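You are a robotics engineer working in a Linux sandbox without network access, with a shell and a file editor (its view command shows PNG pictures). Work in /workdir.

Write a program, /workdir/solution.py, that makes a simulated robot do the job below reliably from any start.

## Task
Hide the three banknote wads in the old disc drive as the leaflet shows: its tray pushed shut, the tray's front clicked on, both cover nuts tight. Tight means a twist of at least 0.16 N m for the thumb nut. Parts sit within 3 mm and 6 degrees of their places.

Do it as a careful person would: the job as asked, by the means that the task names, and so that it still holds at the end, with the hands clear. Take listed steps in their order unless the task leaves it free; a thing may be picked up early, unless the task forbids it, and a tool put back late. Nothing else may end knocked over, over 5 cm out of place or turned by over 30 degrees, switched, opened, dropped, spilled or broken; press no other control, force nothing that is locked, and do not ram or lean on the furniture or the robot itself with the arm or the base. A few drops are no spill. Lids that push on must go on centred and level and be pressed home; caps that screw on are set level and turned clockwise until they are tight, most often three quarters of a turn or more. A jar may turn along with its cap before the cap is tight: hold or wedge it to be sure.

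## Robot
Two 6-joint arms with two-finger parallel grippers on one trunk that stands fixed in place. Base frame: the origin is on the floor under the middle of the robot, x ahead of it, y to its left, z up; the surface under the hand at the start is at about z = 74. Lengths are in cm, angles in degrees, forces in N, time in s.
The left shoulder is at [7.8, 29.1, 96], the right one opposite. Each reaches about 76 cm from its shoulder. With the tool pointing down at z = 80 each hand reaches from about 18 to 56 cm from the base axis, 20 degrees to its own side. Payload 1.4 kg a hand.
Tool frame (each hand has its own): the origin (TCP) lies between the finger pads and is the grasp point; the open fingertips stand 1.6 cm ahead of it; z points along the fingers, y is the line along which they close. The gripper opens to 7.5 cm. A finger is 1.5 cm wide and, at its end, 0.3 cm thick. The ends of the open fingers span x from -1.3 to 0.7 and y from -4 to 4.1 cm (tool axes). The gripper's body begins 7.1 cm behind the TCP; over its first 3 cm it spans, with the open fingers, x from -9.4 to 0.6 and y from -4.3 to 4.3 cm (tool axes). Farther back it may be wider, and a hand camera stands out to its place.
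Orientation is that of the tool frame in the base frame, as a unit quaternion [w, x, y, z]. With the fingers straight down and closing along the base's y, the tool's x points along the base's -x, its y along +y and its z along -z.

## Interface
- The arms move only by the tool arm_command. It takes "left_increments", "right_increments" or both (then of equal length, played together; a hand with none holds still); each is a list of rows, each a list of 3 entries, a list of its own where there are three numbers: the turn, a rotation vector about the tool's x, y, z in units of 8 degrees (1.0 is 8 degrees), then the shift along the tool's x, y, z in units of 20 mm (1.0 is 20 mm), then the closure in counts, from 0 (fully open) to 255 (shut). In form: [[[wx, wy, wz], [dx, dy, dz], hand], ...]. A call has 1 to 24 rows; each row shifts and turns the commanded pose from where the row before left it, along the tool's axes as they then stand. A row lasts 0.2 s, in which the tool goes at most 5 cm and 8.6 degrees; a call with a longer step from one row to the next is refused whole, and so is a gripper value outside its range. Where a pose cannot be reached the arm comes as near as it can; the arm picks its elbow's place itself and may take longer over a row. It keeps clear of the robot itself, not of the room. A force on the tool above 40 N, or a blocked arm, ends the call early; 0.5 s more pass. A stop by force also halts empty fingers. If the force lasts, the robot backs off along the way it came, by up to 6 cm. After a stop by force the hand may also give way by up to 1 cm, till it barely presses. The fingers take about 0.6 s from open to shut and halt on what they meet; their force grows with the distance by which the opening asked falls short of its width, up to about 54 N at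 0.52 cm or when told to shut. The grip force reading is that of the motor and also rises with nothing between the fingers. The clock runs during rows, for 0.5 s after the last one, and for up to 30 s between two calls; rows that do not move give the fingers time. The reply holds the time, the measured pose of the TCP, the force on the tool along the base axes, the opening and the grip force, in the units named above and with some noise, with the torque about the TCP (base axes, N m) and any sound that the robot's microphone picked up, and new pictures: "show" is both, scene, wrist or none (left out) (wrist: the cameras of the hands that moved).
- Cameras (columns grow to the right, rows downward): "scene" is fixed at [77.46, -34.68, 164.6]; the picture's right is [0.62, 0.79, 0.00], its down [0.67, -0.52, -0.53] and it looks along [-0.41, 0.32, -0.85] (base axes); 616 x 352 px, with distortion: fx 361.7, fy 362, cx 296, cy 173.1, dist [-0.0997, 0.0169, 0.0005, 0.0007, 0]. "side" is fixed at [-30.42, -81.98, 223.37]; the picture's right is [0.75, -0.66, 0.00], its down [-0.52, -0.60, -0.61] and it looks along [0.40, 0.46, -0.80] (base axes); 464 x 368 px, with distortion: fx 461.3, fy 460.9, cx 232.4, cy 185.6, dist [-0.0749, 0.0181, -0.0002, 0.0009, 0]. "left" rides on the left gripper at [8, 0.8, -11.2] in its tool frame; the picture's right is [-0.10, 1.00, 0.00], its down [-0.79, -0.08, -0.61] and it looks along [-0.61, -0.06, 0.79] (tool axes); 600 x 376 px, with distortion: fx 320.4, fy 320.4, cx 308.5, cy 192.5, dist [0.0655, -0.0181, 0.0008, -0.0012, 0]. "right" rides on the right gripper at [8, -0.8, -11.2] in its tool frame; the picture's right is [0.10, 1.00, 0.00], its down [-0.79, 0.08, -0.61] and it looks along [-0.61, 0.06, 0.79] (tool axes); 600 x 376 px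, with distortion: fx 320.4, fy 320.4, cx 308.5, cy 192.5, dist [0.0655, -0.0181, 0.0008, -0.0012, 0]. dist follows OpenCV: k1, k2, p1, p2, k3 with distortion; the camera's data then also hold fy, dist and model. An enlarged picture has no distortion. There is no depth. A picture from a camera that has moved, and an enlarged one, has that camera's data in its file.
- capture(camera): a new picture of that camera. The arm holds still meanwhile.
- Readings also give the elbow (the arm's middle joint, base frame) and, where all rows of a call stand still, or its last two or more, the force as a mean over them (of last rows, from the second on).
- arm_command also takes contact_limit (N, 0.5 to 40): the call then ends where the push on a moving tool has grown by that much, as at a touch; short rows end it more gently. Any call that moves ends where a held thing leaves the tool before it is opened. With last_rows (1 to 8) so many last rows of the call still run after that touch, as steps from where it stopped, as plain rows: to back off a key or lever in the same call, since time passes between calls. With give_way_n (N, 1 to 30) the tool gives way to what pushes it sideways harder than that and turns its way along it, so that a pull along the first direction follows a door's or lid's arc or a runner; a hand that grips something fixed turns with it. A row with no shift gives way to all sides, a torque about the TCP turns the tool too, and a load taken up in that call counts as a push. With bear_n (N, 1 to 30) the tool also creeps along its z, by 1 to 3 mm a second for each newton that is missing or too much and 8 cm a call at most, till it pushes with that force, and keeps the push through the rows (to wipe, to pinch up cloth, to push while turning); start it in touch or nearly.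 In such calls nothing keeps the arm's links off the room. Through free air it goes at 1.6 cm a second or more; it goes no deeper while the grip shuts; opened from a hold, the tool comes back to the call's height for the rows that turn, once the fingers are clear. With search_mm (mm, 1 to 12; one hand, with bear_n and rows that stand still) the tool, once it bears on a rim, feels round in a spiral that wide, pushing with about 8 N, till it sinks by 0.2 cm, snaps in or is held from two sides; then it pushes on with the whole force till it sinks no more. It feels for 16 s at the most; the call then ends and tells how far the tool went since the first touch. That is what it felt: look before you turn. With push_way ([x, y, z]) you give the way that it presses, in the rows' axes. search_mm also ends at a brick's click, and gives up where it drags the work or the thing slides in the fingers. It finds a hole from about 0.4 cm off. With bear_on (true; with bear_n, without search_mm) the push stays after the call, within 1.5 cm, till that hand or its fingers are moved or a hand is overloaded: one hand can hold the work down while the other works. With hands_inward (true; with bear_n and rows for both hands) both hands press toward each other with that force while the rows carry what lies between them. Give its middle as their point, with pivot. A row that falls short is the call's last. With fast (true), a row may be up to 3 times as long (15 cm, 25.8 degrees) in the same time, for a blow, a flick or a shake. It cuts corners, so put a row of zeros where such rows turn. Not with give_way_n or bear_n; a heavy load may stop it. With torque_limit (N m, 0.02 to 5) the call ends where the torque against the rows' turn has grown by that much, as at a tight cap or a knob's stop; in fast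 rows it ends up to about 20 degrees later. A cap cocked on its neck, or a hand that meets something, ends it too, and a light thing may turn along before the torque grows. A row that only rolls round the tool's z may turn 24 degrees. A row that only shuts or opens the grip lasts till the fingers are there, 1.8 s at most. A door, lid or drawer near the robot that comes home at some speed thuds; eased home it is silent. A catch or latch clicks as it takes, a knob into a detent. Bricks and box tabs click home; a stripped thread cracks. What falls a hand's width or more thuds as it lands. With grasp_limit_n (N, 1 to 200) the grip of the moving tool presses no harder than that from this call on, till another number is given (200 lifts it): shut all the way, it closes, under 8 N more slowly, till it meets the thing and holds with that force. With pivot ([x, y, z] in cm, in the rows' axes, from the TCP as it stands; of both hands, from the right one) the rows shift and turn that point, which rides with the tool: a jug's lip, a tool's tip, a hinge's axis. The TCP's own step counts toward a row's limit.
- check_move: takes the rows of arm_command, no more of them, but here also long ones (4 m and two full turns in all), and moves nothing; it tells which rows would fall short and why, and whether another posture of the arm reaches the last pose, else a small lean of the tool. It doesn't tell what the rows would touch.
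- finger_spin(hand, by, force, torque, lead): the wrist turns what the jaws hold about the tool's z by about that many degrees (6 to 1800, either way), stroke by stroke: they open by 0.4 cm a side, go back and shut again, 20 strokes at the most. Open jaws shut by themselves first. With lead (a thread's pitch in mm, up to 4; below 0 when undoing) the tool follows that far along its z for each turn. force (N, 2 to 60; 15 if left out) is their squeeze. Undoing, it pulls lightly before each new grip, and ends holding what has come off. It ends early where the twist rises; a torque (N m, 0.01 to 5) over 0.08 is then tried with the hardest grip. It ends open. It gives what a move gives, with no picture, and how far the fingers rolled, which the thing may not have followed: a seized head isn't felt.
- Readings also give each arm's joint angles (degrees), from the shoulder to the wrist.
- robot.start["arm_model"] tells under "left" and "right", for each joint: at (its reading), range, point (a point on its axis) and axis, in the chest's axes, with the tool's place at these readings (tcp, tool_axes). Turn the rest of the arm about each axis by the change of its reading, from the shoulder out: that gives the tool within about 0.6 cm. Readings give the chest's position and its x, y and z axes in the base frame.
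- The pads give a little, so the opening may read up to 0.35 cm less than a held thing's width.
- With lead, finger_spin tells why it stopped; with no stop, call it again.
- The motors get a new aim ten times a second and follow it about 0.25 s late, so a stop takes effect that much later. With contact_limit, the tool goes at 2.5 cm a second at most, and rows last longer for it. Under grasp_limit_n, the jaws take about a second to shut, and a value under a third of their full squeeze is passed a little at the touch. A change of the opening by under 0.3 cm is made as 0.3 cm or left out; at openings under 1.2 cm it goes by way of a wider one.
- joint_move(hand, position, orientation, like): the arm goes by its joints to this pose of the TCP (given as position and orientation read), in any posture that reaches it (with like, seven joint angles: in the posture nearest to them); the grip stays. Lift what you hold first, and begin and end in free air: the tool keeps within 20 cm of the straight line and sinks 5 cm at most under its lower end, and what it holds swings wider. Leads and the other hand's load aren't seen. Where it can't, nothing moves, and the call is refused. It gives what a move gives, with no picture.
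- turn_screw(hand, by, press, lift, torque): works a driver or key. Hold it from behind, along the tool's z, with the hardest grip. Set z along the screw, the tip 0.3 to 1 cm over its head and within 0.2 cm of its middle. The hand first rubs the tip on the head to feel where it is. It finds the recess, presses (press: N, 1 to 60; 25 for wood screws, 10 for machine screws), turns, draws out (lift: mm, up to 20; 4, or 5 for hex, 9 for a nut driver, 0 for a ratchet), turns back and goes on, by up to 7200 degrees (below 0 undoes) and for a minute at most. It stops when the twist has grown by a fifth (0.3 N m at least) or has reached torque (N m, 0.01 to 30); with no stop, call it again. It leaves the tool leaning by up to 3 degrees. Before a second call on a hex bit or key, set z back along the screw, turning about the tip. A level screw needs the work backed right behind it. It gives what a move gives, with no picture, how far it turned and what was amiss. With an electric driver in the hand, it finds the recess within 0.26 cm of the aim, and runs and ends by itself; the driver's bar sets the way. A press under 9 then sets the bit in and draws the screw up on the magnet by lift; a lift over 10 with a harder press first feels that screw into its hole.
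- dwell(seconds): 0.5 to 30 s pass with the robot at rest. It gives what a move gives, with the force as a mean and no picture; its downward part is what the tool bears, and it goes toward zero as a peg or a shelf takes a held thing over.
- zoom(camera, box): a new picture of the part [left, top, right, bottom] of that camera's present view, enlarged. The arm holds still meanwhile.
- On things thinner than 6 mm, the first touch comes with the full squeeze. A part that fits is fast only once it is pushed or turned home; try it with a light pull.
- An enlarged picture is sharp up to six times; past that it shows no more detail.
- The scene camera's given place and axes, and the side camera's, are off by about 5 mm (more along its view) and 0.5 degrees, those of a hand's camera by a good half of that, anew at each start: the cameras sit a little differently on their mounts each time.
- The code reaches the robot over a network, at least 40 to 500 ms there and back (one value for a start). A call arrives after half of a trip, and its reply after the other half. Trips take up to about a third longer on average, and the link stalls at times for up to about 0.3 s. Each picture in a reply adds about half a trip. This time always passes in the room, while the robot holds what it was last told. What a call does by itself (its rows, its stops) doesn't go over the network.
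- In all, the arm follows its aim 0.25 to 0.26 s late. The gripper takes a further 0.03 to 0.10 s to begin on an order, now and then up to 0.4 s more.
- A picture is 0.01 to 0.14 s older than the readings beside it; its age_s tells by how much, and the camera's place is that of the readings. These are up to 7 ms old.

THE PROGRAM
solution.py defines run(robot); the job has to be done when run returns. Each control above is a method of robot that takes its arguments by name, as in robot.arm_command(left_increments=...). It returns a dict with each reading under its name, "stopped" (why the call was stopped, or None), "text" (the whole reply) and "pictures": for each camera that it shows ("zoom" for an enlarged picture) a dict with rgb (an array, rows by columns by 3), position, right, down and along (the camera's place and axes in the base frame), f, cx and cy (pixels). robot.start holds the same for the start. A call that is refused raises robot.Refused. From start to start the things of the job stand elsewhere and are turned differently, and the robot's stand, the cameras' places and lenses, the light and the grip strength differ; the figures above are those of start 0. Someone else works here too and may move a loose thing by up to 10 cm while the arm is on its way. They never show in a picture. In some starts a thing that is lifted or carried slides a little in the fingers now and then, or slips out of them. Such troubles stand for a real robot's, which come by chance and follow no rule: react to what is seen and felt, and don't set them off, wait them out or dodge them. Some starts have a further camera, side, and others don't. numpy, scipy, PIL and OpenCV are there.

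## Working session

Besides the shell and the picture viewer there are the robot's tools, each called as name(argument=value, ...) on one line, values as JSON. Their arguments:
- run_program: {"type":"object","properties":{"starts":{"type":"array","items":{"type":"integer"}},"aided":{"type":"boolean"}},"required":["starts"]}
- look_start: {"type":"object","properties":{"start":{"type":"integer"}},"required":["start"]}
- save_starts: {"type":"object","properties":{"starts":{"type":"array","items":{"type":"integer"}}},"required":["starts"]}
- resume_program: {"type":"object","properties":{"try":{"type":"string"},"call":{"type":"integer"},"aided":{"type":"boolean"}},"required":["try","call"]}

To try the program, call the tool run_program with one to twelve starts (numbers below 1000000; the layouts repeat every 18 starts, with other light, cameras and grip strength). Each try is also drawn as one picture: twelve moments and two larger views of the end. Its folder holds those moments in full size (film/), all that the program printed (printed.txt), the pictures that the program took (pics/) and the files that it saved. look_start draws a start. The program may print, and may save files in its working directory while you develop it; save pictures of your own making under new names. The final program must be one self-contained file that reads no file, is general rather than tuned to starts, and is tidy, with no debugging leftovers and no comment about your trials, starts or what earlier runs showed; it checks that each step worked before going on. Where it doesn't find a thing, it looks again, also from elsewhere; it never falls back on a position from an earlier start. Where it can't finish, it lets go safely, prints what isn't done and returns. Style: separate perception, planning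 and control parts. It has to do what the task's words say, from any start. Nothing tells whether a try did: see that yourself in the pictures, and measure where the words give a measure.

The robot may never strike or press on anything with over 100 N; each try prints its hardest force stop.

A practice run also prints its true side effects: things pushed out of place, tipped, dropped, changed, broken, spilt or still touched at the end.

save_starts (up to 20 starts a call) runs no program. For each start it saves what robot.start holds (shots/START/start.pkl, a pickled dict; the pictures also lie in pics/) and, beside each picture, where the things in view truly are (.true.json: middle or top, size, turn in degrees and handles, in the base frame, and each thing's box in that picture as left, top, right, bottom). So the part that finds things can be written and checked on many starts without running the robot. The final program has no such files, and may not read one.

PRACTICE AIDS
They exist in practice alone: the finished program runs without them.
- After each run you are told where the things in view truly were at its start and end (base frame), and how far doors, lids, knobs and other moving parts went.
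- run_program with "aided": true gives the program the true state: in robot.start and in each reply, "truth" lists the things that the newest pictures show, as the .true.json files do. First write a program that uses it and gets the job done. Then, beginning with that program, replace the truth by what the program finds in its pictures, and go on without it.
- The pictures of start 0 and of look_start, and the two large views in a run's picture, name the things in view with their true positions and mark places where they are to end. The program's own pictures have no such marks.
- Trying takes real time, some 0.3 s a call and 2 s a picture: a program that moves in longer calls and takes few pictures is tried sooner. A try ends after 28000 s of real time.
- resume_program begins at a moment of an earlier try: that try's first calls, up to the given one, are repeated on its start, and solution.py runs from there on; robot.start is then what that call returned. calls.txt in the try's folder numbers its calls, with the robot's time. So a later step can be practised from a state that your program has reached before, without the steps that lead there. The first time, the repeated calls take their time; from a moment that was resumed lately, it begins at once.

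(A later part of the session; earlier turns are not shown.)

run_program(starts=[126,127,128,129,130,131,132,133,134,135,136,137])

```text
start 126: the program ran to its end; ended at 1243 s after 813 calls; force stops 0; side effects: none; picture: runs/047_start126/film.png
truly, at the start (base frame, cm): green banknote wad middle [30.6, 33.5, 75.3], turned -90.0 degrees; green banknote wad middle [30.6, 24.5, 75.3], turned -90.0 degrees; dummy circuit card middle [47.3, -30.5, 76.1], turned -90.0 degrees; slim banknote wad middle [32.3, -30.0, 75.8], turned -90.0 degrees; drive cover middle [45.3, 28.1, 76.1], turned -90.0 degrees; tray front middle [28.8, 4.8, 75.4], turned 13.0 degrees; thumb nut middle [29.3, -10.5, 75.5], turned -90.0 degrees; thumb nut middle [30.8, -17.9, 75.5], turned 38.0 degrees; old drive tray middle [43.3, -12.8, 78.0], slid to 12.5 (shut 0.0, open 12.5); blue parts board middle [39.8, 0.0, 74.8], turned -90.0 degrees; old disc drive middle [43.3, 3.0, 77.3], turned -90.0 degrees; disc drive leaflet middle [70.6, 3.1, 87.3], turned -91.0 degrees
truly, at the end (base frame, cm): green banknote wad middle [43.2, 5.7, 75.6], turned -90.0 degrees; green banknote wad middle [43.2, -1.3, 75.6], turned -90.0 degrees; dummy circuit card middle [43.3, 2.4, 76.9], turned -90.0 degrees; slim banknote wad middle [43.3, 0.0, 78.1], turned -90.0 degrees; drive cover middle [43.2, 3.2, 79.1], turned -90.0 degrees; tray front middle [43.3, -7.7, 78.3], turned -89.0 degrees; thumb nut middle [38.1, 11.7, 79.9], turned -167.0 degrees; thumb nut middle [48.5, 11.7, 79.9], turned 140.0 degrees
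truly, parts that move: old drive tray slides from 0 (shut) to 125 (open) mm: 125 at the start, -0 to 125 on the way, 0 at the end

start 127: the program ran to its end; ended at 1328 s after 799 calls; force stops 0; side effects: none; picture: runs/047_start127/film.png
truly, at the start (base frame, cm): green banknote wad middle [25.6, 23.5, 75.3], turned -90.0 degrees; green banknote wad middle [25.6, 14.5, 75.3], turned -90.0 degrees; dummy circuit card middle [42.3, -40.5, 76.1], turned -90.0 degrees; slim banknote wad middle [27.3, -40.0, 75.8], turned -90.0 degrees; drive cover middle [40.3, 18.1, 76.1], turned -90.0 degrees; tray front middle [22.2, -7.7, 75.4], turned 70.0 degrees; thumb nut middle [24.3, -20.5, 75.5], turned -90.0 degrees; thumb nut middle [24.3, -26.5, 75.5], turned -90.0 degrees; old drive tray middle [38.3, -22.8, 78.0], slid to 12.5 (shut 0.0, open 12.5); blue parts board middle [34.8, -10.0, 74.8], turned -90.0 degrees; old disc drive middle [38.3, -7.0, 77.3], turned -90.0 degrees; disc drive leaflet middle [65.4, 1.6, 87.3], turned -90.0 degrees
truly, at the end (base frame, cm): green banknote wad middle [38.3, -4.4, 75.6], turned -90.0 degrees; green banknote wad middle [38.2, -11.4, 75.6], turned -90.0 degrees; dummy circuit card middle [38.3, -7.5, 76.9], turned -90.0 degrees; slim banknote wad middle [38.2, -10.0, 78.1], turned -90.0 degrees; drive cover middle [38.3, -6.8, 79.1], turned -90.0 degrees; tray front middle [38.2, -17.7, 78.3], turned -90.0 degrees; thumb nut middle [33.1, 1.7, 79.9], turned -112.0 degrees; thumb nut middle [43.5, 1.7, 79.9], turned 67.0 degrees; old drive tray middle [38.3, -10.3, 78.0], slid to 0.0 (shut 0.0, open 12.5); blue parts board middle [34.8, -10.0, 74.8], turned -90.0 degrees; old disc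 drive middle [38.3, -7.0, 77.3], turned -90.0 degrees
truly, parts that move: old drive tray slides from 0 (shut) to 125 (open) mm: 125 at the start, -0 to 125 on the way, 0 at the end

start 128: the program ran to its end; ended at 1397 s after 834 calls; force stops 0; side effects: none; picture: runs/047_start128/film.png
truly, at the start (base frame, cm): green banknote wad middle [36.3, 25.0, 75.3], turned -73.0 degrees; green banknote wad middle [34.2, 15.5, 75.3], turned 95.0 degrees; dummy circuit card middle [52.3, -40.5, 76.1], turned -90.0 degrees; slim banknote wad middle [37.3, -40.0, 75.8], turned -90.0 degrees; drive cover middle [50.3, 18.1, 76.1], turned -90.0 degrees; tray front middle [34.2, -7.0, 75.6], turned -180.0 degrees; thumb nut middle [34.3, -20.5, 75.5], turned -90.0 degrees; thumb nut middle [34.3, -26.5, 75.5], turned -90.0 degrees; old drive tray middle [48.3, -22.8, 78.0], slid to 12.5 (shut 0.0, open 12.5); blue parts board middle [44.8, -10.0, 74.8], turned -90.0 degrees; old disc drive middle [48.3, -7.0, 77.3], turned -90.0 degrees; disc drive leaflet middle [71.8, -13.1, 87.3], turned -91.0 degrees
truly, at the end (base frame, cm): green banknote wad middle [48.2, -4.4, 75.6], turned -90.0 degrees; green banknote wad middle [48.3, -11.4, 75.6], turned -90.0 degrees; dummy circuit card middle [48.3, -7.6, 76.9], turned -90.0 degrees; slim banknote wad middle [48.4, -10.1, 78.1], turned -90.0 degrees; drive cover middle [48.3, -6.7, 79.1], turned -90.0 degrees; tray front middle [48.3, -17.6, 78.3], turned -90.0 degrees; thumb nut middle [43.1, 1.8, 79.9], turned -79.0 degrees; thumb nut middle [53.5, 1.8, 79.9], turned -138.0 degrees; old drive tray middle [48.3, -10.2, 78.0], slid to 0.0 (shut 0.0, open 12.5)
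truly, parts that move: old drive tray slides from 0 (shut) to 125 (open) mm: 125 at the start, -0 to 125 on the way, 0 at the end

start 129: the program ran to its end; ended at 1296 s after 747 calls; force stops 0; side effects: none; picture: runs/047_start129/film.png
truly, at the start (base frame, cm): green banknote wad middle [36.4, 35.1, 75.3], turned -104.0 degrees; green banknote wad middle [37.0, 24.3, 75.3], turned 171.0 degrees; dummy circuit card middle [52.3, -30.5, 76.1], turned -90.0 degrees; slim banknote wad middle [37.3, -30.0, 75.8], turned -90.0 degrees; drive cover middle [50.3, 28.1, 76.1], turned -90.0 degrees; tray front middle [34.1, 3.0, 75.6], turned -180.0 degrees; thumb nut middle [34.3, -10.5, 75.5], turned -90.0 degrees; thumb nut middle [35.0, -17.3, 75.5], turned 96.0 degrees; old drive tray middle [48.3, -12.8, 78.0], slid to 12.5 (shut 0.0, open 12.5); blue parts board middle [44.8, 0.0, 74.8], turned -90.0 degrees; old disc drive middle [48.3, 3.0, 77.3], turned -90.0 degrees
truly, at the end (base frame, cm): green banknote wad middle [48.2, 5.7, 75.6], turned -90.0 degrees; green banknote wad middle [48.3, -1.3, 75.6], turned -90.0 degrees; dummy circuit card middle [48.3, 2.5, 76.9], turned -90.0 degrees; slim banknote wad middle [48.2, 0.0, 78.1], turned -90.0 degrees; drive cover middle [48.3, 3.3, 79.1], turned -90.0 degrees; tray front middle [48.3, -7.6, 78.3], turned -90.0 degrees; thumb nut middle [43.1, 11.8, 79.9], turned 74.0 degrees; thumb nut middle [53.5, 11.8, 79.9], turned 136.0 degrees
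truly, parts that move: old drive tray slides from 0 (shut) to 125 (open) mm: 125 at the start, -0 to 125 on the way, 0 at the end
Starting over: the drive is not seen where it should be
Starting over: the tray front has slid in the fingers

start 130: the program ran to its end; ended at 1418 s after 872 calls; force stops 0; side effects: none; picture: runs/047_start130/film.png
truly, at the start (base frame, cm): green banknote wad middle [40.6, 38.5, 75.3], turned -90.0 degrees; green banknote wad middle [40.0, 31.1, 75.3], turned 83.0 degrees; dummy circuit card middle [57.3, -25.5, 76.1], turned -90.0 degrees; slim banknote wad middle [42.3, -25.0, 75.8], turned -90.0 degrees; drive cover middle [55.3, 33.2, 76.1], turned -90.0 degrees; tray front middle [39.1, 8.0, 75.6], turned -180.0 degrees; thumb nut middle [38.3, -4.0, 75.5], turned 31.0 degrees; thumb nut middle [37.6, -10.7, 75.5], turned -13.0 degrees; old drive tray middle [53.3, -7.8, 78.0], slid to 12.5 (shut 0.0, open 12.5); old disc drive middle [53.3, 8.0, 77.3], turned -90.0 degrees; blue parts board middle [49.8, 5.0, 74.8], turned -90.0 degrees
truly, at the end (base frame, cm): green banknote wad middle [53.3, 10.7, 75.6], turned -89.0 degrees; green banknote wad middle [53.3, 3.7, 75.6], turned -90.0 degrees; dummy circuit card middle [53.3, 7.5, 76.9], turned -90.0 degrees; drive cover middle [53.4, 8.3, 79.1], turned -90.0 degrees; tray front middle [53.3, -2.6, 78.3], turned -91.0 degrees; thumb nut middle [48.2, 16.8, 79.9], turned 70.0 degrees; thumb nut middle [58.6, 16.7, 79.9], turned 57.0 degrees
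truly, parts that move: old drive tray slides from 0 (shut) to 125 (open) mm: 125 at the start, -0 to 125 on the way, 0 at the end

start 131: the program ran to its end; ended at 400 s after 130 calls; force stops 0; side effects: none; picture: runs/047_start131/film.png
truly, at the start (base frame, cm): green banknote wad middle [40.3, 25.4, 75.3], turned -81.0 degrees; green banknote wad middle [41.5, 12.6, 75.3], turned 144.0 degrees; dummy circuit card middle [57.3, -40.5, 76.1], turned -90.0 degrees; slim banknote wad middle [42.3, -40.0, 75.8], turned -90.0 degrees; drive cover middle [55.3, 18.1, 76.1], turned -90.0 degrees; tray front middle [39.2, -7.0, 75.6], turned 180.0 degrees; thumb nut middle [41.0, -22.5, 75.5], turned 96.0 degrees; thumb nut middle [39.3, -26.5, 75.5], turned -90.0 degrees; blue parts board middle [49.8, -10.0, 74.8], turned -90.0 degrees; old drive tray middle [53.3, -22.8, 78.0], slid to 12.5 (shut 0.0, open 12.5); old disc drive middle [53.3, -7.0, 77.3], turned -90.0 degrees
truly, at the end (base frame, cm): green banknote wad middle [40.3, 25.4, 75.3], turned -81.0 degrees; green banknote wad middle [39.1, 14.4, 75.3], turned -60.0 degrees; dummy circuit card middle [57.3, -40.5, 76.1], turned -90.0 degrees; slim banknote wad middle [42.3, -40.0, 75.8], turned -90.0 degrees; drive cover middle [55.3, 18.1, 76.1], turned -90.0 degrees; tray front middle [39.1, -7.0, 75.6], turned -180.0 degrees; thumb nut middle [41.0, -22.5, 75.5], turned 96.0 degrees; thumb nut middle [39.3, -26.5, 75.5], turned -90.0 degrees; old drive tray middle [53.3, -22.8, 78.0], slid to 12.5 (shut 0.0, open 12.5)
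truly, parts that move: old drive tray slides from 0 (shut) to 125 (open) mm: 125 at the start, 125 to 125 on the way, 125 at the end
Stopped: the thick wad was lost from sight. Not done: first thick wad into its pocket; second thick wad into its pocket; circuit card onto its posts; tray pushed shut; slim wad into the tray; tray front clicked on; cover on; first nut tight; second nut tight

start 132: the program ran to its end; ended at 1396 s after 847 calls; force stops 0; side effects: none; picture: runs/047_start132/film.png
truly, at the start (base frame, cm): green banknote wad middle [34.3, 33.5, 75.3], turned 1.0 degrees; green banknote wad middle [34.4, 22.6, 75.3], turned -128.0 degrees; dummy circuit card middle [52.3, -30.5, 76.1], turned -90.0 degrees; slim banknote wad middle [37.3, -30.0, 75.8], turned -90.0 degrees; drive cover middle [50.3, 28.1, 76.1], turned -90.0 degrees; tray front middle [33.0, 3.0, 75.4], turned 130.0 degrees; thumb nut middle [34.0, -12.5, 75.5], turned -166.0 degrees; thumb nut middle [34.3, -16.5, 75.5], turned -90.0 degrees; old disc drive middle [48.3, 3.0, 77.3], turned -90.0 degrees; old drive tray middle [48.3, -12.8, 78.0], slid to 12.5 (shut 0.0, open 12.5); blue parts board middle [44.8, 0.0, 74.8], turned -90.0 degrees
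truly, at the end (base frame, cm): green banknote wad middle [48.3, 5.6, 75.6], turned -90.0 degrees; green banknote wad middle [48.3, -1.4, 75.6], turned -90.0 degrees; dummy circuit card middle [48.3, 2.4, 76.9], turned -90.0 degrees; slim banknote wad middle [48.3, -0.1, 78.1], turned -91.0 degrees; drive cover middle [48.3, 3.2, 79.1], turned -90.0 degrees; tray front middle [48.2, -7.7, 78.3], turned -90.0 degrees; thumb nut middle [53.6, 11.7, 79.9], turned -96.0 degrees; thumb nut middle [43.2, 11.8, 79.9], turned -116.0 degrees
truly, parts that move: old drive tray slides from 0 (shut) to 125 (open) mm: 125 at the start, -0 to 125 on the way, 0 at the end
Starting over: the thick wad has slid in the fingers

start 133: the program ran to its end; ended at 1302 s after 859 calls; force stops 0; side effects: none; picture: runs/047_start133/film.png
truly, at the start (base frame, cm): green banknote wad middle [30.6, 28.5, 75.3], turned -90.0 degrees; green banknote wad middle [30.6, 19.5, 75.3], turned -90.0 degrees; dummy circuit card middle [47.3, -35.5, 76.1], turned -90.0 degrees; slim banknote wad middle [32.3, -35.0, 75.8], turned -90.0 degrees; drive cover middle [45.3, 23.1, 76.1], turned -90.0 degrees; tray front middle [27.5, -3.4, 75.4], turned -86.0 degrees; thumb nut middle [29.3, -15.5, 75.5], turned -90.0 degrees; thumb nut middle [29.3, -21.5, 75.5], turned -90.0 degrees; old drive tray middle [43.3, -17.8, 78.0], slid to 12.5 (shut 0.0, open 12.5); blue parts board middle [39.8, -5.0, 74.8], turned -90.0 degrees; old disc drive middle [43.3, -2.0, 77.3], turned -90.0 degrees; disc drive leaflet middle [69.1, -12.2, 87.3], turned -96.0 degrees
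truly, at the end (base frame, cm): green banknote wad middle [43.2, 0.7, 75.6], turned -90.0 degrees; green banknote wad middle [43.3, -6.3, 75.6], turned -90.0 degrees; dummy circuit card middle [43.2, -2.5, 76.9], turned -90.0 degrees; slim banknote wad middle [43.2, -5.0, 78.1], turned -90.0 degrees; drive cover middle [43.3, -1.7, 79.1], turned -90.0 degrees; tray front middle [43.3, -12.6, 78.3], turned -90.0 degrees; thumb nut middle [38.0, 6.8, 79.9], turned -159.0 degrees; thumb nut middle [48.4, 6.8, 79.9], turned -139.0 degrees
truly, parts that move: old drive tray slides from 0 (shut) to 125 (open) mm: 125 at the start, -0 to 125 on the way, 0 at the end
Starting over: stopped in row 4 (left hand): the held thing left the tool; the commanded pose is now the measured one

start 134: the program ran to its end; ended at 1505 s after 887 calls; force stops 0; side effects: none; picture: runs/047_start134/film.png
truly, at the start (base frame, cm): green banknote wad middle [36.7, 23.5, 75.3], turned -94.0 degrees; green banknote wad middle [35.6, 14.5, 75.3], turned -90.0 degrees; dummy circuit card middle [52.3, -40.5, 76.1], turned -90.0 degrees; slim banknote wad middle [37.3, -40.0, 75.8], turned -90.0 degrees; drive cover middle [50.3, 18.1, 76.1], turned -90.0 degrees; tray front middle [34.2, -7.0, 75.6], turned 180.0 degrees; thumb nut middle [34.3, -20.5, 75.5], turned -90.0 degrees; thumb nut middle [34.3, -26.5, 75.5], turned -90.0 degrees; old drive tray middle [48.3, -22.8, 78.0], slid to 12.5 (shut 0.0, open 12.5); blue parts board middle [44.8, -10.0, 74.8], turned -90.0 degrees; old disc drive middle [48.3, -7.0, 77.3], turned -90.0 degrees
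truly, at the end (base frame, cm): green banknote wad middle [48.3, -4.4, 75.6], turned -90.0 degrees; green banknote wad middle [48.3, -11.4, 75.6], turned -90.0 degrees; dummy circuit card middle [48.4, -7.5, 76.9], turned -90.0 degrees; slim banknote wad middle [48.3, -10.0, 78.1], turned -90.0 degrees; drive cover middle [48.4, -6.8, 79.1], turned -90.0 degrees; tray front middle [48.3, -17.7, 78.3], turned -90.0 degrees; thumb nut middle [43.2, 1.7, 79.9], turned -48.0 degrees; thumb nut middle [53.6, 1.7, 79.9], turned -139.0 degrees; old drive tray middle [48.3, -10.3, 78.0], slid to 0.0 (shut 0.0, open 12.5)
truly, parts that move: old drive tray slides from 0 (shut) to 125 (open) mm: 125 at the start, -0 to 125 on the way, 0 at the end

start 135: the program ran to its end; ended at 1720 s after 892 calls; force stops 0; side effects: none; picture: runs/047_start135/film.png
truly, at the start (base frame, cm): green banknote wad middle [35.6, 28.5, 75.3], turned -90.0 degrees; green banknote wad middle [35.6, 19.5, 75.3], turned -90.0 degrees; dummy circuit card middle [52.3, -35.5, 76.1], turned -90.0 degrees; slim banknote wad middle [37.3, -35.0, 75.8], turned -90.0 degrees; drive cover middle [50.3, 23.1, 76.1], turned -90.0 degrees; tray front middle [34.2, -2.0, 75.6], turned -180.0 degrees; thumb nut middle [34.3, -15.5, 75.5], turned -90.0 degrees; thumb nut middle [32.7, -21.1, 75.5], turned -90.0 degrees; old drive tray middle [48.3, -17.8, 78.0], slid to 12.5 (shut 0.0, open 12.5); blue parts board middle [44.8, -5.0, 74.8], turned -90.0 degrees; old disc drive middle [48.3, -2.0, 77.3], turned -90.0 degrees; disc drive leaflet middle [75.3, 5.7, 87.3], turned -85.0 degrees
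truly, at the end (base frame, cm): green banknote wad middle [48.3, 0.7, 75.6], turned -91.0 degrees; green banknote wad middle [48.3, -6.3, 75.6], turned -90.0 degrees; dummy circuit card middle [48.3, -2.5, 76.9], turned -90.0 degrees; slim banknote wad middle [48.3, -5.1, 78.1], turned -90.0 degrees; drive cover middle [48.3, -1.7, 79.1], turned -90.0 degrees; tray front middle [48.3, -12.6, 78.3], turned -90.0 degrees; thumb nut middle [43.1, 6.8, 79.9], turned -139.0 degrees; thumb nut middle [53.5, 6.8, 79.9], turned 166.0 degrees
truly, parts that move: old drive tray slides from 0 (shut) to 125 (open) mm: 125 at the start, -0 to 125 on the way, 0 at the end

start 136: the program ran to its end; ended at 1517 s after 916 calls; force stops 0; side effects: none; picture: runs/047_start136/film.png
truly, at the start (base frame, cm): green banknote wad middle [41.3, 22.7, 75.3], turned 77.0 degrees; green banknote wad middle [40.6, 14.5, 75.3], turned -90.0 degrees; dummy circuit card middle [57.3, -40.5, 76.1], turned -90.0 degrees; slim banknote wad middle [42.3, -40.0, 75.8], turned -90.0 degrees; drive cover middle [55.3, 18.1, 76.1], turned -90.0 degrees; tray front middle [40.6, -8.1, 75.4], turned -25.0 degrees; thumb nut middle [40.5, -22.0, 75.5], turned 178.0 degrees; thumb nut middle [39.3, -26.5, 75.5], turned -90.0 degrees; old drive tray middle [53.3, -22.8, 78.0], slid to 12.5 (shut 0.0, open 12.5); blue parts board middle [49.8, -10.0, 74.8], turned -90.0 degrees; old disc drive middle [53.3, -7.0, 77.3], turned -90.0 degrees
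truly, at the end (base frame, cm): green banknote wad middle [53.4, -4.3, 75.6], turned -89.0 degrees; green banknote wad middle [53.4, -11.2, 75.6], turned -91.0 degrees; dummy circuit card middle [53.4, -7.4, 76.9], turned -90.0 degrees; drive cover middle [53.5, -6.7, 79.1], turned -90.0 degrees; tray front middle [53.4, -17.5, 78.3], turned -90.0 degrees; thumb nut middle [48.3, 1.9, 79.9], turned 118.0 degrees; thumb nut middle [58.7, 1.9, 79.9], turned -150.0 degrees
truly, parts that move: old drive tray slides from 0 (shut) to 125 (open) mm: 125 at the start, -0 to 125 on the way, 0 at the end

start 137: the program ran to its end; ended at 1415 s after 774 calls; force stops 0; side effects: none; picture: runs/047_start137/film.png
truly, at the start (base frame, cm): green banknote wad middle [28.7, 17.6, 75.3], turned -47.0 degrees; green banknote wad middle [30.6, 9.5, 75.3], turned -90.0 degrees; dummy circuit card middle [47.3, -45.5, 76.1], turned -90.0 degrees; slim banknote wad middle [32.3, -45.0, 75.8], turned -90.0 degrees; drive cover middle [45.3, 13.1, 76.1], turned -90.0 degrees; tray front middle [29.2, -12.0, 75.6], turned 180.0 degrees; thumb nut middle [29.3, -25.5, 75.5], turned -90.0 degrees; thumb nut middle [29.3, -31.5, 75.5], turned -90.0 degrees; old drive tray middle [43.3, -27.8, 78.0], slid to 12.5 (shut 0.0, open 12.5); blue parts board middle [39.8, -15.0, 74.8], turned -90.0 degrees; old disc drive middle [43.3, -12.0, 77.3], turned -90.0 degrees; disc drive leaflet middle [69.9, -15.3, 87.3], turned -80.0 degrees
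truly, at the end (base frame, cm): green banknote wad middle [43.4, -9.4, 75.6], turned -90.0 degrees; green banknote wad middle [43.2, -16.4, 75.6], turned -90.0 degrees; dummy circuit card middle [43.2, -12.6, 76.9], turned -90.0 degrees; slim banknote wad middle [43.2, -15.1, 78.1], turned -90.0 degrees; drive cover middle [43.3, -11.8, 79.1], turned -90.0 degrees; tray front middle [43.3, -22.7, 78.3], turned -90.0 degrees; thumb nut middle [38.1, -3.3, 79.9], turned -138.0 degrees; thumb nut middle [48.5, -3.3, 79.9], turned -139.0 degrees; old drive tray middle [43.3, -15.3, 78.0], slid to 0.0 (shut 0.0, open 12.5); blue parts board middle [39.8, -15.0, 74.8], turned -90.0 degrees; old disc drive middle [43.3, -12.0, 77.3], turned -90.0 degrees
truly, parts that move: old drive tray slides from 0 (shut) to 125 (open) mm: 125 at the start, -0 to 125 on the way, 0 at the end
```

```bash
cd /workdir; ls runs/047_start131 runs/047_start131/pics | head -80; cat runs/047_start131/printed.txt; cat runs/047_start131/calls.txt | cut -c1-200 | tail -70
```

```text
runs/047_start131:
calls.txt
film
film.png
pics
printed.txt
solution.py

runs/047_start131/pics:
000_left.json
000_left.png
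000_right.json
000_right.png
000_scene.json
000_scene.png
000_side.json
000_side.png
001_scene.json
001_scene.png
004_left.json
004_left.png
006_right.json
006_right.png
010_left.json
010_left.png
012_right.json
012_right.png
018_left.json
018_left.png
021_left.json
021_left.png
025_left.json
025_left.png
029_left.json
029_left.png
034_left.json
034_left.png
049_left.json
049_left.png
053_right.json
053_right.png
059_left.json
059_left.png
062_left.json
062_left.png
065_left.json
065_left.png
067_left.json
067_left.png
072_right.json
072_right.png
074_right.json
074_right.png
078_left.json
078_left.png
082_right.json
082_right.png
085_right.json
085_right.png
087_right.json
087_right.png
090_right.json
090_right.png
092_right.json
092_right.png
095_right.json
095_right.png
098_left.json
098_left.png
101_left.json
101_left.png
103_left.json
103_left.png
106_left.json
106_left.png
109_right.json
109_right.png
112_right.json
112_right.png
114_right.json
Stopped: the thick wad was lost from sight. Not done: first thick wad into its pocket; second thick wad into its pocket; circuit card onto its posts; tray pushed shut; slim wad into the tray; tray front clicked on; cover on; first nut tight; second nut tight
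61 188.8 s arm_command
62 192.7 s arm_command
63 193.7 s arm_command
64 198.0 s arm_command
65 199.0 s arm_command
66 203.5 s arm_command
67 204.5 s arm_command
68 210.3 s arm_command
69 211.4 s arm_command
70 215.4 s arm_command
71 216.4 s arm_command
72 222.0 s arm_command
73 226.4 s arm_command
74 227.4 s arm_command
75 231.2 s arm_command
76 232.2 s arm_command
77 236.7 s arm_command
78 237.8 s arm_command
79 242.6 s arm_command
80 243.6 s arm_command
81 248.5 s arm_command
82 252.9 s arm_command
83 253.9 s arm_command
84 258.1 s arm_command
85 259.1 s arm_command
86 263.6 s arm_command
87 264.6 s arm_command
88 270.0 s arm_command
89 275.0 s arm_command
90 276.0 s arm_command
91 282.9 s arm_command
92 287.8 s arm_command
93 288.8 s arm_command
94 293.4 s arm_command
95 294.4 s arm_command
96 298.7 s arm_command
97 299.7 s arm_command
98 304.5 s arm_command
99 305.5 s arm_command
100 311.8 s arm_command
101 312.8 s arm_command
102 319.6 s arm_command
103 324.0 s arm_command
104 325.0 s arm_command
105 328.6 s arm_command
106 329.6 s arm_command
107 333.4 s arm_command
108 334.4 s arm_command
109 339.2 s arm_command
110 340.2 s arm_command
111 343.6 s arm_command
112 344.6 s arm_command
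113 350.6 s arm_command
114 355.1 s arm_command
115 356.1 s arm_command
116 360.2 s arm_command
117 361.1 s arm_command
118 365.9 s arm_command
119 367.0 s arm_command
120 370.4 s arm_command
121 371.4 s arm_command
122 376.0 s arm_command
123 377.0 s arm_command
124 381.3 s arm_command
125 382.4 s arm_command
126 387.6 s arm_command
127 388.6 s arm_command
128 392.8 s arm_command
129 393.8 s arm_command
130 399.4 s arm_command
```

```bash
cd /workdir; wc -l src/*.py; cat src/f_find.py
```

```text
   124 src/a_base.py
    99 src/b_shape.py
   166 src/c_models.py
   369 src/d_track.py
    64 src/e_filter.py
   444 src/f_find.py
   313 src/g_plan.py
   232 src/h_arm.py
   575 src/i_job.py
  2386 total

class Part:
    """A loose part: what it looks like, how it is held and put in, and what is known of where it is.

    holds: frames in the part, each at the fingertips' lowest point with y along their closing, and the width there.
    approach: the offsets from the goal by which it is brought in. rests: the ways it can lie on a level surface.
    The last look either has seen it, or shows that it is gone, or can't tell. A missed part has to be searched for;
    it has stayed if it is then found where it was.
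    """

    def __init__(self, name, shape, goal, holds, squeeze, approach, rests=(np.eye(4),), symmetry=180):
        self.name, self.shape, self.goal, self.rests, self.symmetry = name, shape, goal, rests, symmetry
        self.holds, self.squeeze, self.approach = holds, squeeze, np.array(approach, float)
        self.radius = np.linalg.norm(shape.points[:, :2], axis=1).max()
        self.pose = self.origin = self.doubt = self.grasp = self.tone = self.last_view = None
        self.seen = self.gone = self.missed = self.stayed = self.inspected = self.slid = False

    @property
    def holder(self):
        return self.grasp and self.grasp.arm

    def rest_at(self, place):
        """The way of lying that comes nearest to this pose."""
        return max(self.rests, key=lambda rest: rest[2, :3] @ place[2, :3])

    def levelled(self, place):
        """This pose without its lean."""
        rest = self.rest_at(place)
        return flat_pose(*place[:3, 3], yaw_of(place @ inverse(rest))) @ pose(R=rest[:3, :3])

    def trade(self, other):
        """Swaps what is known of this part and of one that looks like it."""
        for name in ("pose", "doubt", "tone"):
            mine = getattr(self, name)
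            setattr(self, name, getattr(other, name))
            setattr(other, name, mine)

    def body(self, slack=None):
        return Body(self.shape, self.pose, None if slack is None else self.doubt + slack, self.holder is not None)

    def stand(self):
        """The room taken by the rails that the part lies on at first."""
        (x0, y0, _), (x1, y1, _) = self.shape.corners[[0, -1]]
        return Body(Shape([((x0, x1), (y0, y1), (-STAND_HEIGHT, -0.05), WOOD)]), self.origin)

    def is_unsure(self):
        """Whether it has slid in the hand and is too slender for the hand's camera to tell just how."""
        return self.slid and self.shape is FRONT

    def is_on_stud(self):
        """Whether it is a nut that stands too near its stud's axis to be beside the stud."""
        return self.shape is NUT and self.holder is None and np.hypot(*(self.pose - self.goal)[:2, 3]) < 1.3

    def lying_spread(self, place, shift, lift, tilt, yaw):
        """The covariance, along the part's axes, of a part that lies on a level surface."""
        A, looks_round = adjoint(pose(R=place[:3, :3].T)), not self.symmetry and abs(place[2, 2]) > 0.7
        return A @ spread((shift, shift, lift), (tilt, tilt, 0.1 if looks_round else yaw)) @ A.T

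    def held_spread(self, slide):
        """The covariance, along the part's axes, of a part that may have slid so far between the pads."""
        A = adjoint(inverse(self.pose) @ pose(PAD_MIDDLE))
        return A @ spread(np.array([1, 0.3, 1]) * slide, np.array([3, 12, 3]) * slide) @ A.T

    def goals(self, yaw=0.0):
        """The poses that count as its goal: any turn of a round part, else the one nearest to this yaw."""
        if not self.symmetry:
            return [self.goal @ flat_pose(0, 0, 0, angle) for angle in range(0, 360, 30)]
        flip = self.shape is CARD and abs(wrap(yaw - yaw_of(self.goal))) > 90
        return [self.goal @ flat_pose(0, 0, 0, 180 * flip)]


class Scene:
    """The board, the drive with its tray, the loose parts and the stands that some of them lay on."""

    def __init__(self, parts):
        self.parts, self.tray_out, self.stands = parts, TRAY_TRAVEL, []

    def fixed(self):
        tray = pose((0, -self.tray_out, 0))
        return [Body(BOARD), Body(DRIVE), Body(TRAY, tray), Body(TRAY_BED, tray)]

    def lying(self, but=None):
        return [part for part in self.parts if part is not but and part.pose is not None and part.holder is None]

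    def solids(self, but=None):
        return self.fixed() + [part.body() for part in self.lying(but)]

    def near(self, points, margin, but):
        """The solids that come within margin of the box round these points."""
        low, high = points.min(0) - margin, points.max(0) + margin
        outlines = ((body, body.corners()[:, :len(low)]) for body in self.solids(but) + self.stands)
        return [body for body, outline in outlines if (outline.min(0) < high).all() and (outline.max(0) > low).all()]

    def settled(self, part, place):
        """The pose in which a part comes to lie if it is let down from this level one: it may lean on things."""
        box = apply(pose(R=flat_pose(0, 0, 0, -yaw_of(place))[:3, :3] @ place[:3, :3]), part.shape.corners)
        spots = apply(flat_pose(*place[:3, 3], yaw_of(place)), grid(*(steps(r - 0.3, 0.25) for r in box.max(0)[:2]), [0]))
        eye = place[:3, 3] - UP * 2000
        rays = unit(spots - eye)
        underside = eye[2] + rays[:, 2] * part.shape.cast(apply(inverse(place), eye), rays @ place[:3, :3])[0]
        lifts = np.c_[spots[:, :2] - place[:2, 3], self.surface(spots[:, :2], part) - underside]
        planes = ConvexHull(np.vstack([lifts[np.isfinite(underside)], -50 * UP])).equations
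        *normal, offset = min(planes[planes[:, 2] > 0.05], key=lambda plane: -plane[3] / plane[2])
        tilt = np.degrees(np.cross(UP, normal)) * (normal[2] < 0.999)
        return pose(place[:3, 3] - UP * offset / normal[2], turn(*tilt) @ place[:3, :3])

    def clearance(self, points, but=None):
        """Least distance, up to 2 cm, from these points to the table, anything on it, the leaflet or the wall."""
        x, y, z = points.T
        room = min(z.min() + BOARD_THICKNESS, (BOARD_X[1] + 2.5 + 0.5 * z - x).min(), BOARD_Y[1] + 9 - y.max())
        return min(2.0, room, *(body.shape.distance(apply(inverse(body.pose), points)).min()
                                for body in self.near(points, 2, but)))

    def surface(self, places, but=None):
        """Height of what lies uppermost at each of these places (x, y)."""
        heights, eye = np.full(len(places), -BOARD_THICKNESS), np.r_[np.mean(places, axis=0), 2000]
        rays = unit(np.c_[places, np.zeros(len(places))] - eye)
        for body in self.near(places, 0.5, but):
            back = inverse(body.pose)
            depth = body.shape.cast(apply(back, eye), rays @ back[:3, :3].T)[0]
            heights = np.maximum(heights, eye[2] + depth * rays[:, 2])
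        return heights


def locate_board(picture, scene):
    """The world's pose in the robot's base frame, from a fixed camera, and how well it matches."""
    camera, height = camera_pose(picture), TABLE_TOP + BOARD_THICKNESS
    view = View(picture, inverse(pose((47, 0, height))) @ camera)
    A = adjoint(inverse(view.carrier))
    doubt = A @ spread((25, 25, 0.1), (0.05, 0.05, 15)) @ A.T + spread(0.6, 0.5)
    match = register(view, scene.solids(), doubt, 24, steps(15, 3), heights=(0,), tries=5)
    world, eye = camera @ inverse(view.carrier), camera[:3, 3]
    middle = eye + (world[:3, 3] - eye) * (height - eye[2]) / (world[2, 3] - eye[2])
    return flat_pose(*middle, yaw_of(world)), match


def tone(view, body, others):
    """A body's colour, as logarithms of red and blue over green less those of the board.

    It is None where most of the body is hidden or would look like what lies behind it, as black does on shaded steel.
    """
    pixels = view.pixels(apply(view.to_camera(body), body.shape.corners))
    pixels = grid(*np.linspace(pixels.min(0), pixels.max(0), 36).T)
    rays = unit(np.c_[(pixels - view.centre) / view.focal, np.ones(len(pixels))])
    (depth, paint), (other_depth, other_paint) = view.cast([body], rays), view.cast(others, rays)
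    within = view.shows(pixels) & np.isfinite(depth)
    alike = (abs(paint - other_paint).sum(1) < 30) | ((other_paint == STEEL).all(1) & (body.shape is FRONT))
    own = within & (depth < other_depth) & ~alike
    places = grid(np.arange(*BOARD_X, 1.3)[1:-1], np.arange(*BOARD_Y, 1.3)[1:-1], [0])
    board, bare = view.colours(Body(BOARD), places, [*others, body])
    if own.sum() < max(30, 0.35 * within.sum()) or bare.sum() < 20:
        return None
    colour = np.log((np.median(view.sample(pixels[None])[0][own], axis=0) + 1) / (np.median(board[bare], axis=0) + 1))
    return colour[[0, 2]] - colour[1]


def yellowness(colour):
    return colour[0] + 0.4 * colour[1]


def looks_like(part, colour):
    """Tells the black front from a shadow on the blue board, and a wad from one of the other colour."""
    if colour is None:
        return False
    if part.shape is FRONT:
        return colour[0] - colour[1] > 0.2
    if part.shape in (THICK_WAD, SLIM_WAD):
        return colour[1] < -0.25 and (part.tone is None or abs(yellowness(colour) - yellowness(part.tone)) < 0.12)
    return True


def sort_wads(first, second, slim):
    """Makes the yellowest of the three wads the slim one, and the thick one nearer to the tray the first."""
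    yellowest = max((first, second, slim), key=lambda wad: yellowness(wad.tone))
    if yellowest is not slim:
        yellowest.trade(slim)
        for wad in (yellowest, slim):
            wad.pose = flat_pose(*wad.pose[:2, 3], 0, yaw_of(wad.pose)) @ wad.rests[0]
            wad.doubt = wad.doubt + wad.lying_spread(wad.pose, 0.2, 0.1, 0.2, 1)
    if first.pose[1, 3] > second.pose[1, 3]:
        first.trade(second)


def numerals_side(view, body):
    """Above zero if a wad's dark numerals lie on its -x side, as in the leaflet."""
    (near, near_seen), (far, far_seen) = (
        view.colours(body, grid(side * np.arange(1.3, 2.3, 0.1), steps(1.9, 0.1), body.shape.high[-1:, 2]), [body])
        for side in SIDES)
    seen = near_seen & far_seen
    return np.log(far[seen, 0].mean() / near[seen, 0].mean()) if seen.sum() > 100 else 0.0


def candidates(view, part, scene, centre, reach, highest):
    """Likely places of a part within reach of centre, from a coarse scan of the view."""
    found, tile = [], 14.0
    for middle in centre + grid(*(steps(max(0.0, r - tile / 2), tile) for r in np.broadcast_to(reach, 2))):
        local = apply(inverse(view.camera), np.c_[middle + grid(steps(5, 2.5), steps(5, 2.5)), np.zeros(25)])
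        shown = (local[:, 2] > 3) & view.shows(view.pixels(local))
        if shown.sum() < 2:
            continue
        seen_at, distance = apply(view.camera, local[shown]).mean(0), np.linalg.norm(local[shown], axis=1).mean()
        small = view.reduced(int(np.ceil(min(part.radius, 6) * view.focal[0] / distance / 45)))
        step = 2.5 * distance / small.focal[0]
        places = middle + grid(steps(tile / 2, step), steps(tile / 2, step))
        places = np.c_[places, scene.surface(places, part)]
        places = places[(places[:, 2] < highest) & (places[:, 0] < BOARD_X[1] - 1)]
        yaws = np.arange(0, min(180, part.symmetry + 1), 9 if part.radius < 6 else 6)
        for yaw, rest in itertools.product(yaws, part.rests[:3]) if len(places) else ():
            body = Body(part.shape, flat_pose(*seen_at, yaw) @ rest)
            edges = body.edges(small, [body, Body(GROUND)]).thinned(50)
            scores = small.scan([edges], (places - seen_at) @ view.camera[:3, :3])
            found += [(scores[k], flat_pose(*places[k], yaw)) for k in peaks(scores, places, 2, part.radius)]
    if not found:
        return []
    apart = np.array([np.r_[place[:2, 3], part.radius / 2 * np.cos(np.radians(2 * yaw_of(place) + (0, 90)))]
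                      for _, place in found])
    return [found[k][1] for k in peaks([score for score, _ in found], apart, 6, 0.5 * part.radius)]


def fit_part(view, part, scene, place, tilt=0.2):
    """Fits a part that lies near this pose, with the camera held fixed."""
    tilt += min(8.0, tilt_of(place @ inverse(part.rest_at(place))))
    on_stand = part.rests[0][2, 3] > -part.shape.corners[:, 2].min()
    body = Body(part.shape, place, part.lying_spread(place, 1.0, 0.03 + 0.2 * on_stand + tilt / 12, tilt, 8))
    track(view, [body], FIXED, (7, 5, 3, 2, 1.5), scene.solids(part))
    return body


def let_down(view, part, scene, place):
    """Where a part comes to lie that shows in the view as it would at this level pose."""
    eye, sights = view.camera[:3, 3], apply(place, part.shape.corners) - view.camera[:3, 3]
    for _ in range(3):
        corners = apply(scene.settled(part, place), part.shape.corners)
        seen = eye + sights * (corners[:, 2:] - eye[2]) / sights[:, 2:]
        before, after = ((points - points.mean(0)) @ (1, 1j, 0) for points in (corners, seen))
        place = pose(seen.mean(0), turn(z=np.angle(np.vdot(before, after), deg=True))) @ shifted(place, -corners.mean(0))
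    return scene.settled(part, place)


def fit_any_way_up(view, part, scene, place):
    """The best fit of a part near this pose in each of the ways it can lie."""
    asides, floor = (-0.5, 0, 0.5) if len(part.rests) > 1 else (0,), place @ inverse(part.rest_at(place))
    return [max((fit_part(view, part, scene, floor @ flat_pose(aside, 0, 0, yaw) @ rest) for aside in asides),
                key=lambda body: body.evidence) for rest in part.rests for yaw in (0, 180)]


def fit_nut_any_way_up(view, nut, scene, place):
    """Fits of a nut in all the ways it can lie, each begun where it would show as it does at this pose."""
    eye, middle = view.camera[:3, 3], apply(place, NUT_MIDDLE)
    floor, fits = scene.surface(middle[None, :2], nut)[0], []
    for rest, rise in itertools.product(nut.rests, (-0.4, 0, 0.4)):
        x, y, _ = eye + (middle - eye) * (floor + apply(rest, NUT_MIDDLE)[2] + rise - eye[2]) / (middle - eye)[2]
        fits.append(fit_part(view, nut, scene, pose((x, y, floor)) @ rest))
    return fits


def likeliest(fits, expected):
    """The best fit of a nut, which is the same way up as this pose unless another way is clearly better."""
    return max(fits, key=lambda body: body.evidence + 2.5 * (abs(body.pose - expected)[2, 2] < 0.5))


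def check_way_up(view, nut, scene):
    """Notes that a nut lies otherwise than was thought, if this view shows so. Its collar shows only from aside."""
    best = likeliest(fit_nut_any_way_up(view, nut, scene, nut.pose), nut.pose)
    if best.match > 0.6 and abs(best.pose - nut.pose)[2, 2] > 0.5 and unit((view.camera - nut.pose)[:3, 3])[2] < 0.95:
        nut.pose, nut.doubt = best.pose, best.doubt + nut.lying_spread(best.pose, 0.1, 0.05, 0.2, 1.5)


def fit_lengthwise(view, part, scene, place):
    """The best fit of a long part that may lie some way off this pose along its length."""
    level = part.levelled(place)
    return max((fit_part(view, part, scene, scene.settled(part, level @ pose((0, along, 0)))) for along in steps(7, 0.7)),
               key=lambda body: body.evidence)


def is_seen_through(view, body, solids):
    """Whether the view shows edges that the body would hide if it were truly there."""
    hidden, found = 0.0, 0.0
    for solid in solids:
        edges = solid.edges(view, solids)
        local = apply(view.to_camera(solid), edges.points)
        behind = view.cast([body], unit(local))[0] < np.linalg.norm(local, axis=1) - 0.02
        hidden += edges.in_picture(view)[2][behind].sum()
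        found += edges.search(view, 1.5)[2][behind].sum()
    return found > 0.55 * hidden + 2


def search(view, part, scene, centre, reach, highest=0.1):
    """The best fit of a part within reach of centre, on a surface no higher than highest, or None."""
    def plausible(body):
        if any(fit.evidence >= body.evidence and np.hypot(*(fit.pose - body.pose)[:2, 3]) < 2 for fit in half_hidden):
            return False
        solids = scene.solids(part)
        return (looks_like(part, tone(view, body, solids)) and not is_seen_through(view, body, solids)
                and scene.clearance(apply(body.pose, np.vstack([part.shape.points, inside])), part) > -0.45)

    inside, fits = (part.shape.corners + part.shape.corners.mean(0) * 9) / 10, []
    for place, rest in itertools.product(candidates(view, part, scene, centre, reach, highest), part.rests[:3]):
        level = fit_part(view, part, scene, place @ rest)
        leaning = fit_part(view, part, scene, let_down(view, part, scene, place @ rest), 12) if highest > 1 else level
        fits.append(leaning if leaning.match > level.match + 0.06 else level)
    half_hidden = [fit for fit in fits if view.share_shown(fit) < (0.45 if part.radius > 7 else 0.8)]
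    for body in sorted(fits, key=lambda fit: -fit.evidence):
        if body.match < 0.4 or not plausible(body):
            continue
        if part.shape is FRONT:
            body = fit_lengthwise(view, part, scene, body.pose)
        if part.symmetry > 180:
            body = max([body, *fit_any_way_up(view, part, scene, body.pose)], key=lambda fit: fit.evidence)
        if part.shape is NUT:
            body = likeliest([body, *fit_nut_any_way_up(view, part, scene, body.pose)], ON_COLLAR)
        if part.shape in (THICK_WAD, SLIM_WAD) and numerals_side(view, body) < 0:
            body = fit_part(view, part, scene, body.pose @ flat_pose(0, 0, 0, 180))
        if body.match > (0.5 if part.shape is FRONT else 0.6):
            return body
    return None


class Eye:
    """A hand's camera. Each look tells where the hand and the parts in view truly are."""

    BOARD_SLACK = spread((0.1, 0.1, 0.02), (0.05, 0.05, 0.4))

    def __init__(self, arm, other, scene, picture):
        self.arm, self.other, self.scene = arm, other, scene
        self.mount = find_mount(picture, inverse(arm.read_pose) @ camera_pose(picture), arm.opening)[0]
        self.view, self.match = None, 0.0

    def look(self, picture):
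        """Takes in a picture. Returns False if it shows the scene otherwise than expected."""
        arm = self.arm
        expected, doubt = arm.filter.expect(arm.joints, arm.lean)
        self.view = view = View(picture, expected, self.mount)
        view.hide_gripper(arm.opening)
        view.hide_other_hand(self.other.tool, self.other.opening)
        fixed = self.scene.fixed()
        fixed[0].spread = self.BOARD_SLACK
        parts = {part: part.body(part.held_spread(0.03) if part.holder else part.lying_spread(part.pose, 0.05, 0.02, 0.1, 0.4))
                 for part in self.scene.parts if part.pose is not None and part.holder in (None, arm) and not part.missed}
        held = [body for body in parts.values() if body.held]
        resting = fixed + [body for body in parts.values() if not body.held and view.share_shown(body) > 0]
        for part, body in parts.items():
            if body.held:
                self._find_in_hand(part, body, resting)
        self.match = self._place_camera(resting, held, doubt)
        in_shade = any(body.shape is COVER for body in held)
        placed = self.match >= (0.3 if in_shade else 0.4)
        if placed:
            arm.filter.learn(view.carrier, view.doubt)
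        else:
            view.carrier = expected
        track(view, held, FIXED, others=resting)
        for part, body in parts.items():
            if placed or body.held:
                self._note(part, body)
        may_be_hidden = any(part.missed and part.radius > 9 for part in self.scene.parts)
        return placed or may_be_hidden or sum(body.seen for body in resting) < 50

    def _find_in_hand(self, part, body, resting):
        """Looks further afield for a held part, unless it looks just as it did in the last view."""
        def fit(place, slide, reaches=(7, 5, 3, 2, 1.5)):
            trial = Body(part.shape, place, part.doubt + part.held_spread(slide), held=True)
            track(self.view, [trial], FIXED, reaches, resting)
            return trial

        def shift(trial):
            return abs(trial.corners() - part.body().corners()).max()

        def merit(trial):
            return trial.match - 0.12 * shift(trial)

        earlier, part.last_view = part.last_view, self.view
        if earlier is not None and self.view.likeness(earlier, body) > 0.8:
            return
        staying, about = fit(part.pose, 0.06, (3, 2, 1.5)), pose(PAD_MIDDLE)
        slides = [about @ pose((x, 0, z), turn(y=angle)) @ inverse(about)
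                  for x, z, angle in grid((-0.5, 0, 0.5), (0, 0.5), (-12, 0, 12))]
        best = max((fit(slide @ part.pose, 0.4) for slide in slides), key=merit)
        if merit(best) > max(0.42, merit(staying) + 0.1):
            body.pose, body.spread = best.pose, part.doubt + part.held_spread(0.3)
            part.slid |= shift(best) > 0.45
        else:
            body.pose, body.spread = staying.pose, part.doubt + part.held_spread(0.06)

    def _place_camera(self, resting, held, doubt):
        """Fits the camera to what rests on the table. A held part is blanked out, so that its edges can't mislead."""
        view, usable = self.view, self.view.usable.copy()
        for body in held:
            view.hide(apply(view.to_camera(body), body.shape.points), 2.5)
        sigma = np.sqrt(np.diag(doubt))
        reach = 2.5 * (sigma[:3].max() + np.radians(sigma[3:].max()) * max(0.0, view.carrier[2, 3]))
        expected, places, wide = view.carrier, [body.pose for body in resting], reach > 2.5
        if reach >= 0.6 or track(view, resting, doubt) <= 0.55:
            view.carrier = expected
            for body, place in zip(resting, places):
                body.pose = place
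            register(view, resting, doubt, np.clip(reach, 1.2, 7), steps(2.5 * sigma[3:].max() - 2, 3) if wide else (0,),
                     heights=(-2, 0, 2) if wide else (-0.5, 0.5), coarse=2 if wide else 1, tries=5 if wide else 3)
        view.usable = usable
        return overall_match(resting)

    def _note(self, part, body):
        part.seen = body.match > 0.45 and body.seen > 1.5 * part.radius
        part.gone = body.match < 0.2 and body.seen > 18
        if part.seen:
            part.pose, part.doubt = body.pose, body.doubt


def find(views, part, scene, centre, reach, highest=0.1, wary=True):
    """Searches these views for a part and notes its best fit. Returns whether there is one.

    Any dark gap looks a little like the black front, so a wary search asks for more evidence of it.
    """
    fits = [(search(view, part, scene, np.array(centre, float), reach, highest), view) for view in views]
    fits = [(body, view) for body, view in fits if body is not None and body.evidence > 20 * (wary and part.shape is FRONT)]
    if fits:
        body, view = max(fits, key=lambda fit: fit[0].evidence)
        part.stayed = part.missed and np.linalg.norm((body.pose - part.pose)[:3, 3]) < 0.4
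        part.pose, part.doubt = body.pose, body.doubt + part.lying_spread(body.pose, 0.25, 0.05, 0.2, 1.5)
        part.seen, part.gone, part.missed, part.inspected = True, False, False, False
        part.tone = tone(view, body, scene.solids(part)) if part.tone is None else part.tone
        if part.is_on_stud():
            part.pose, part.doubt = raised(part.goal, THREAD_LENGTH / 2), spread((0.05, 0.05, 0.3), 0.3)
    return bool(fits)


def find_in_air(view, part, scene, place):
    """Where a view shows a part that the other hand holds out at about this place."""
    fits = [Body(part.shape, moved(place, np.r_[aside, 0, 0, 0, 0, 0]), spread(0.35, 2)) for aside in (-0.4, 0, 0.4)]
    for body in fits:
        track(view, [body], FIXED, (10, 7, 5, 3, 2), scene.solids(), [view.carrier, place])
    best = max(fits, key=lambda body: body.evidence)
    return best.pose if best.match > 0.5 else place


def find_tray(view, scene):
    """How far the tray stands out of the drive, and how well it matches there."""
    board, drive, tray, bed = scene.fixed()
    shifts = np.outer(scene.tray_out - np.arange(0, TRAY_TRAVEL + 0.1, 0.1), (0, 1, 0))
    scores = view.scan([body.edges(view, [board, drive, tray, bed]) for body in (tray, bed)], shifts @ view.camera[:3, :3])
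    tray.pose = bed.pose = shifted(tray.pose, shifts[scores.argmax()])
    tray.spread = bed.spread = spread((0.03, 0.5, 0.03), 0.1)
    match = track(view, [tray, bed], FIXED, others=[board, drive])
    return -np.average([tray.pose[1, 3], bed.pose[1, 3]], weights=[1 / tray.doubt[1, 1], 1 / bed.doubt[1, 1]]), match
```

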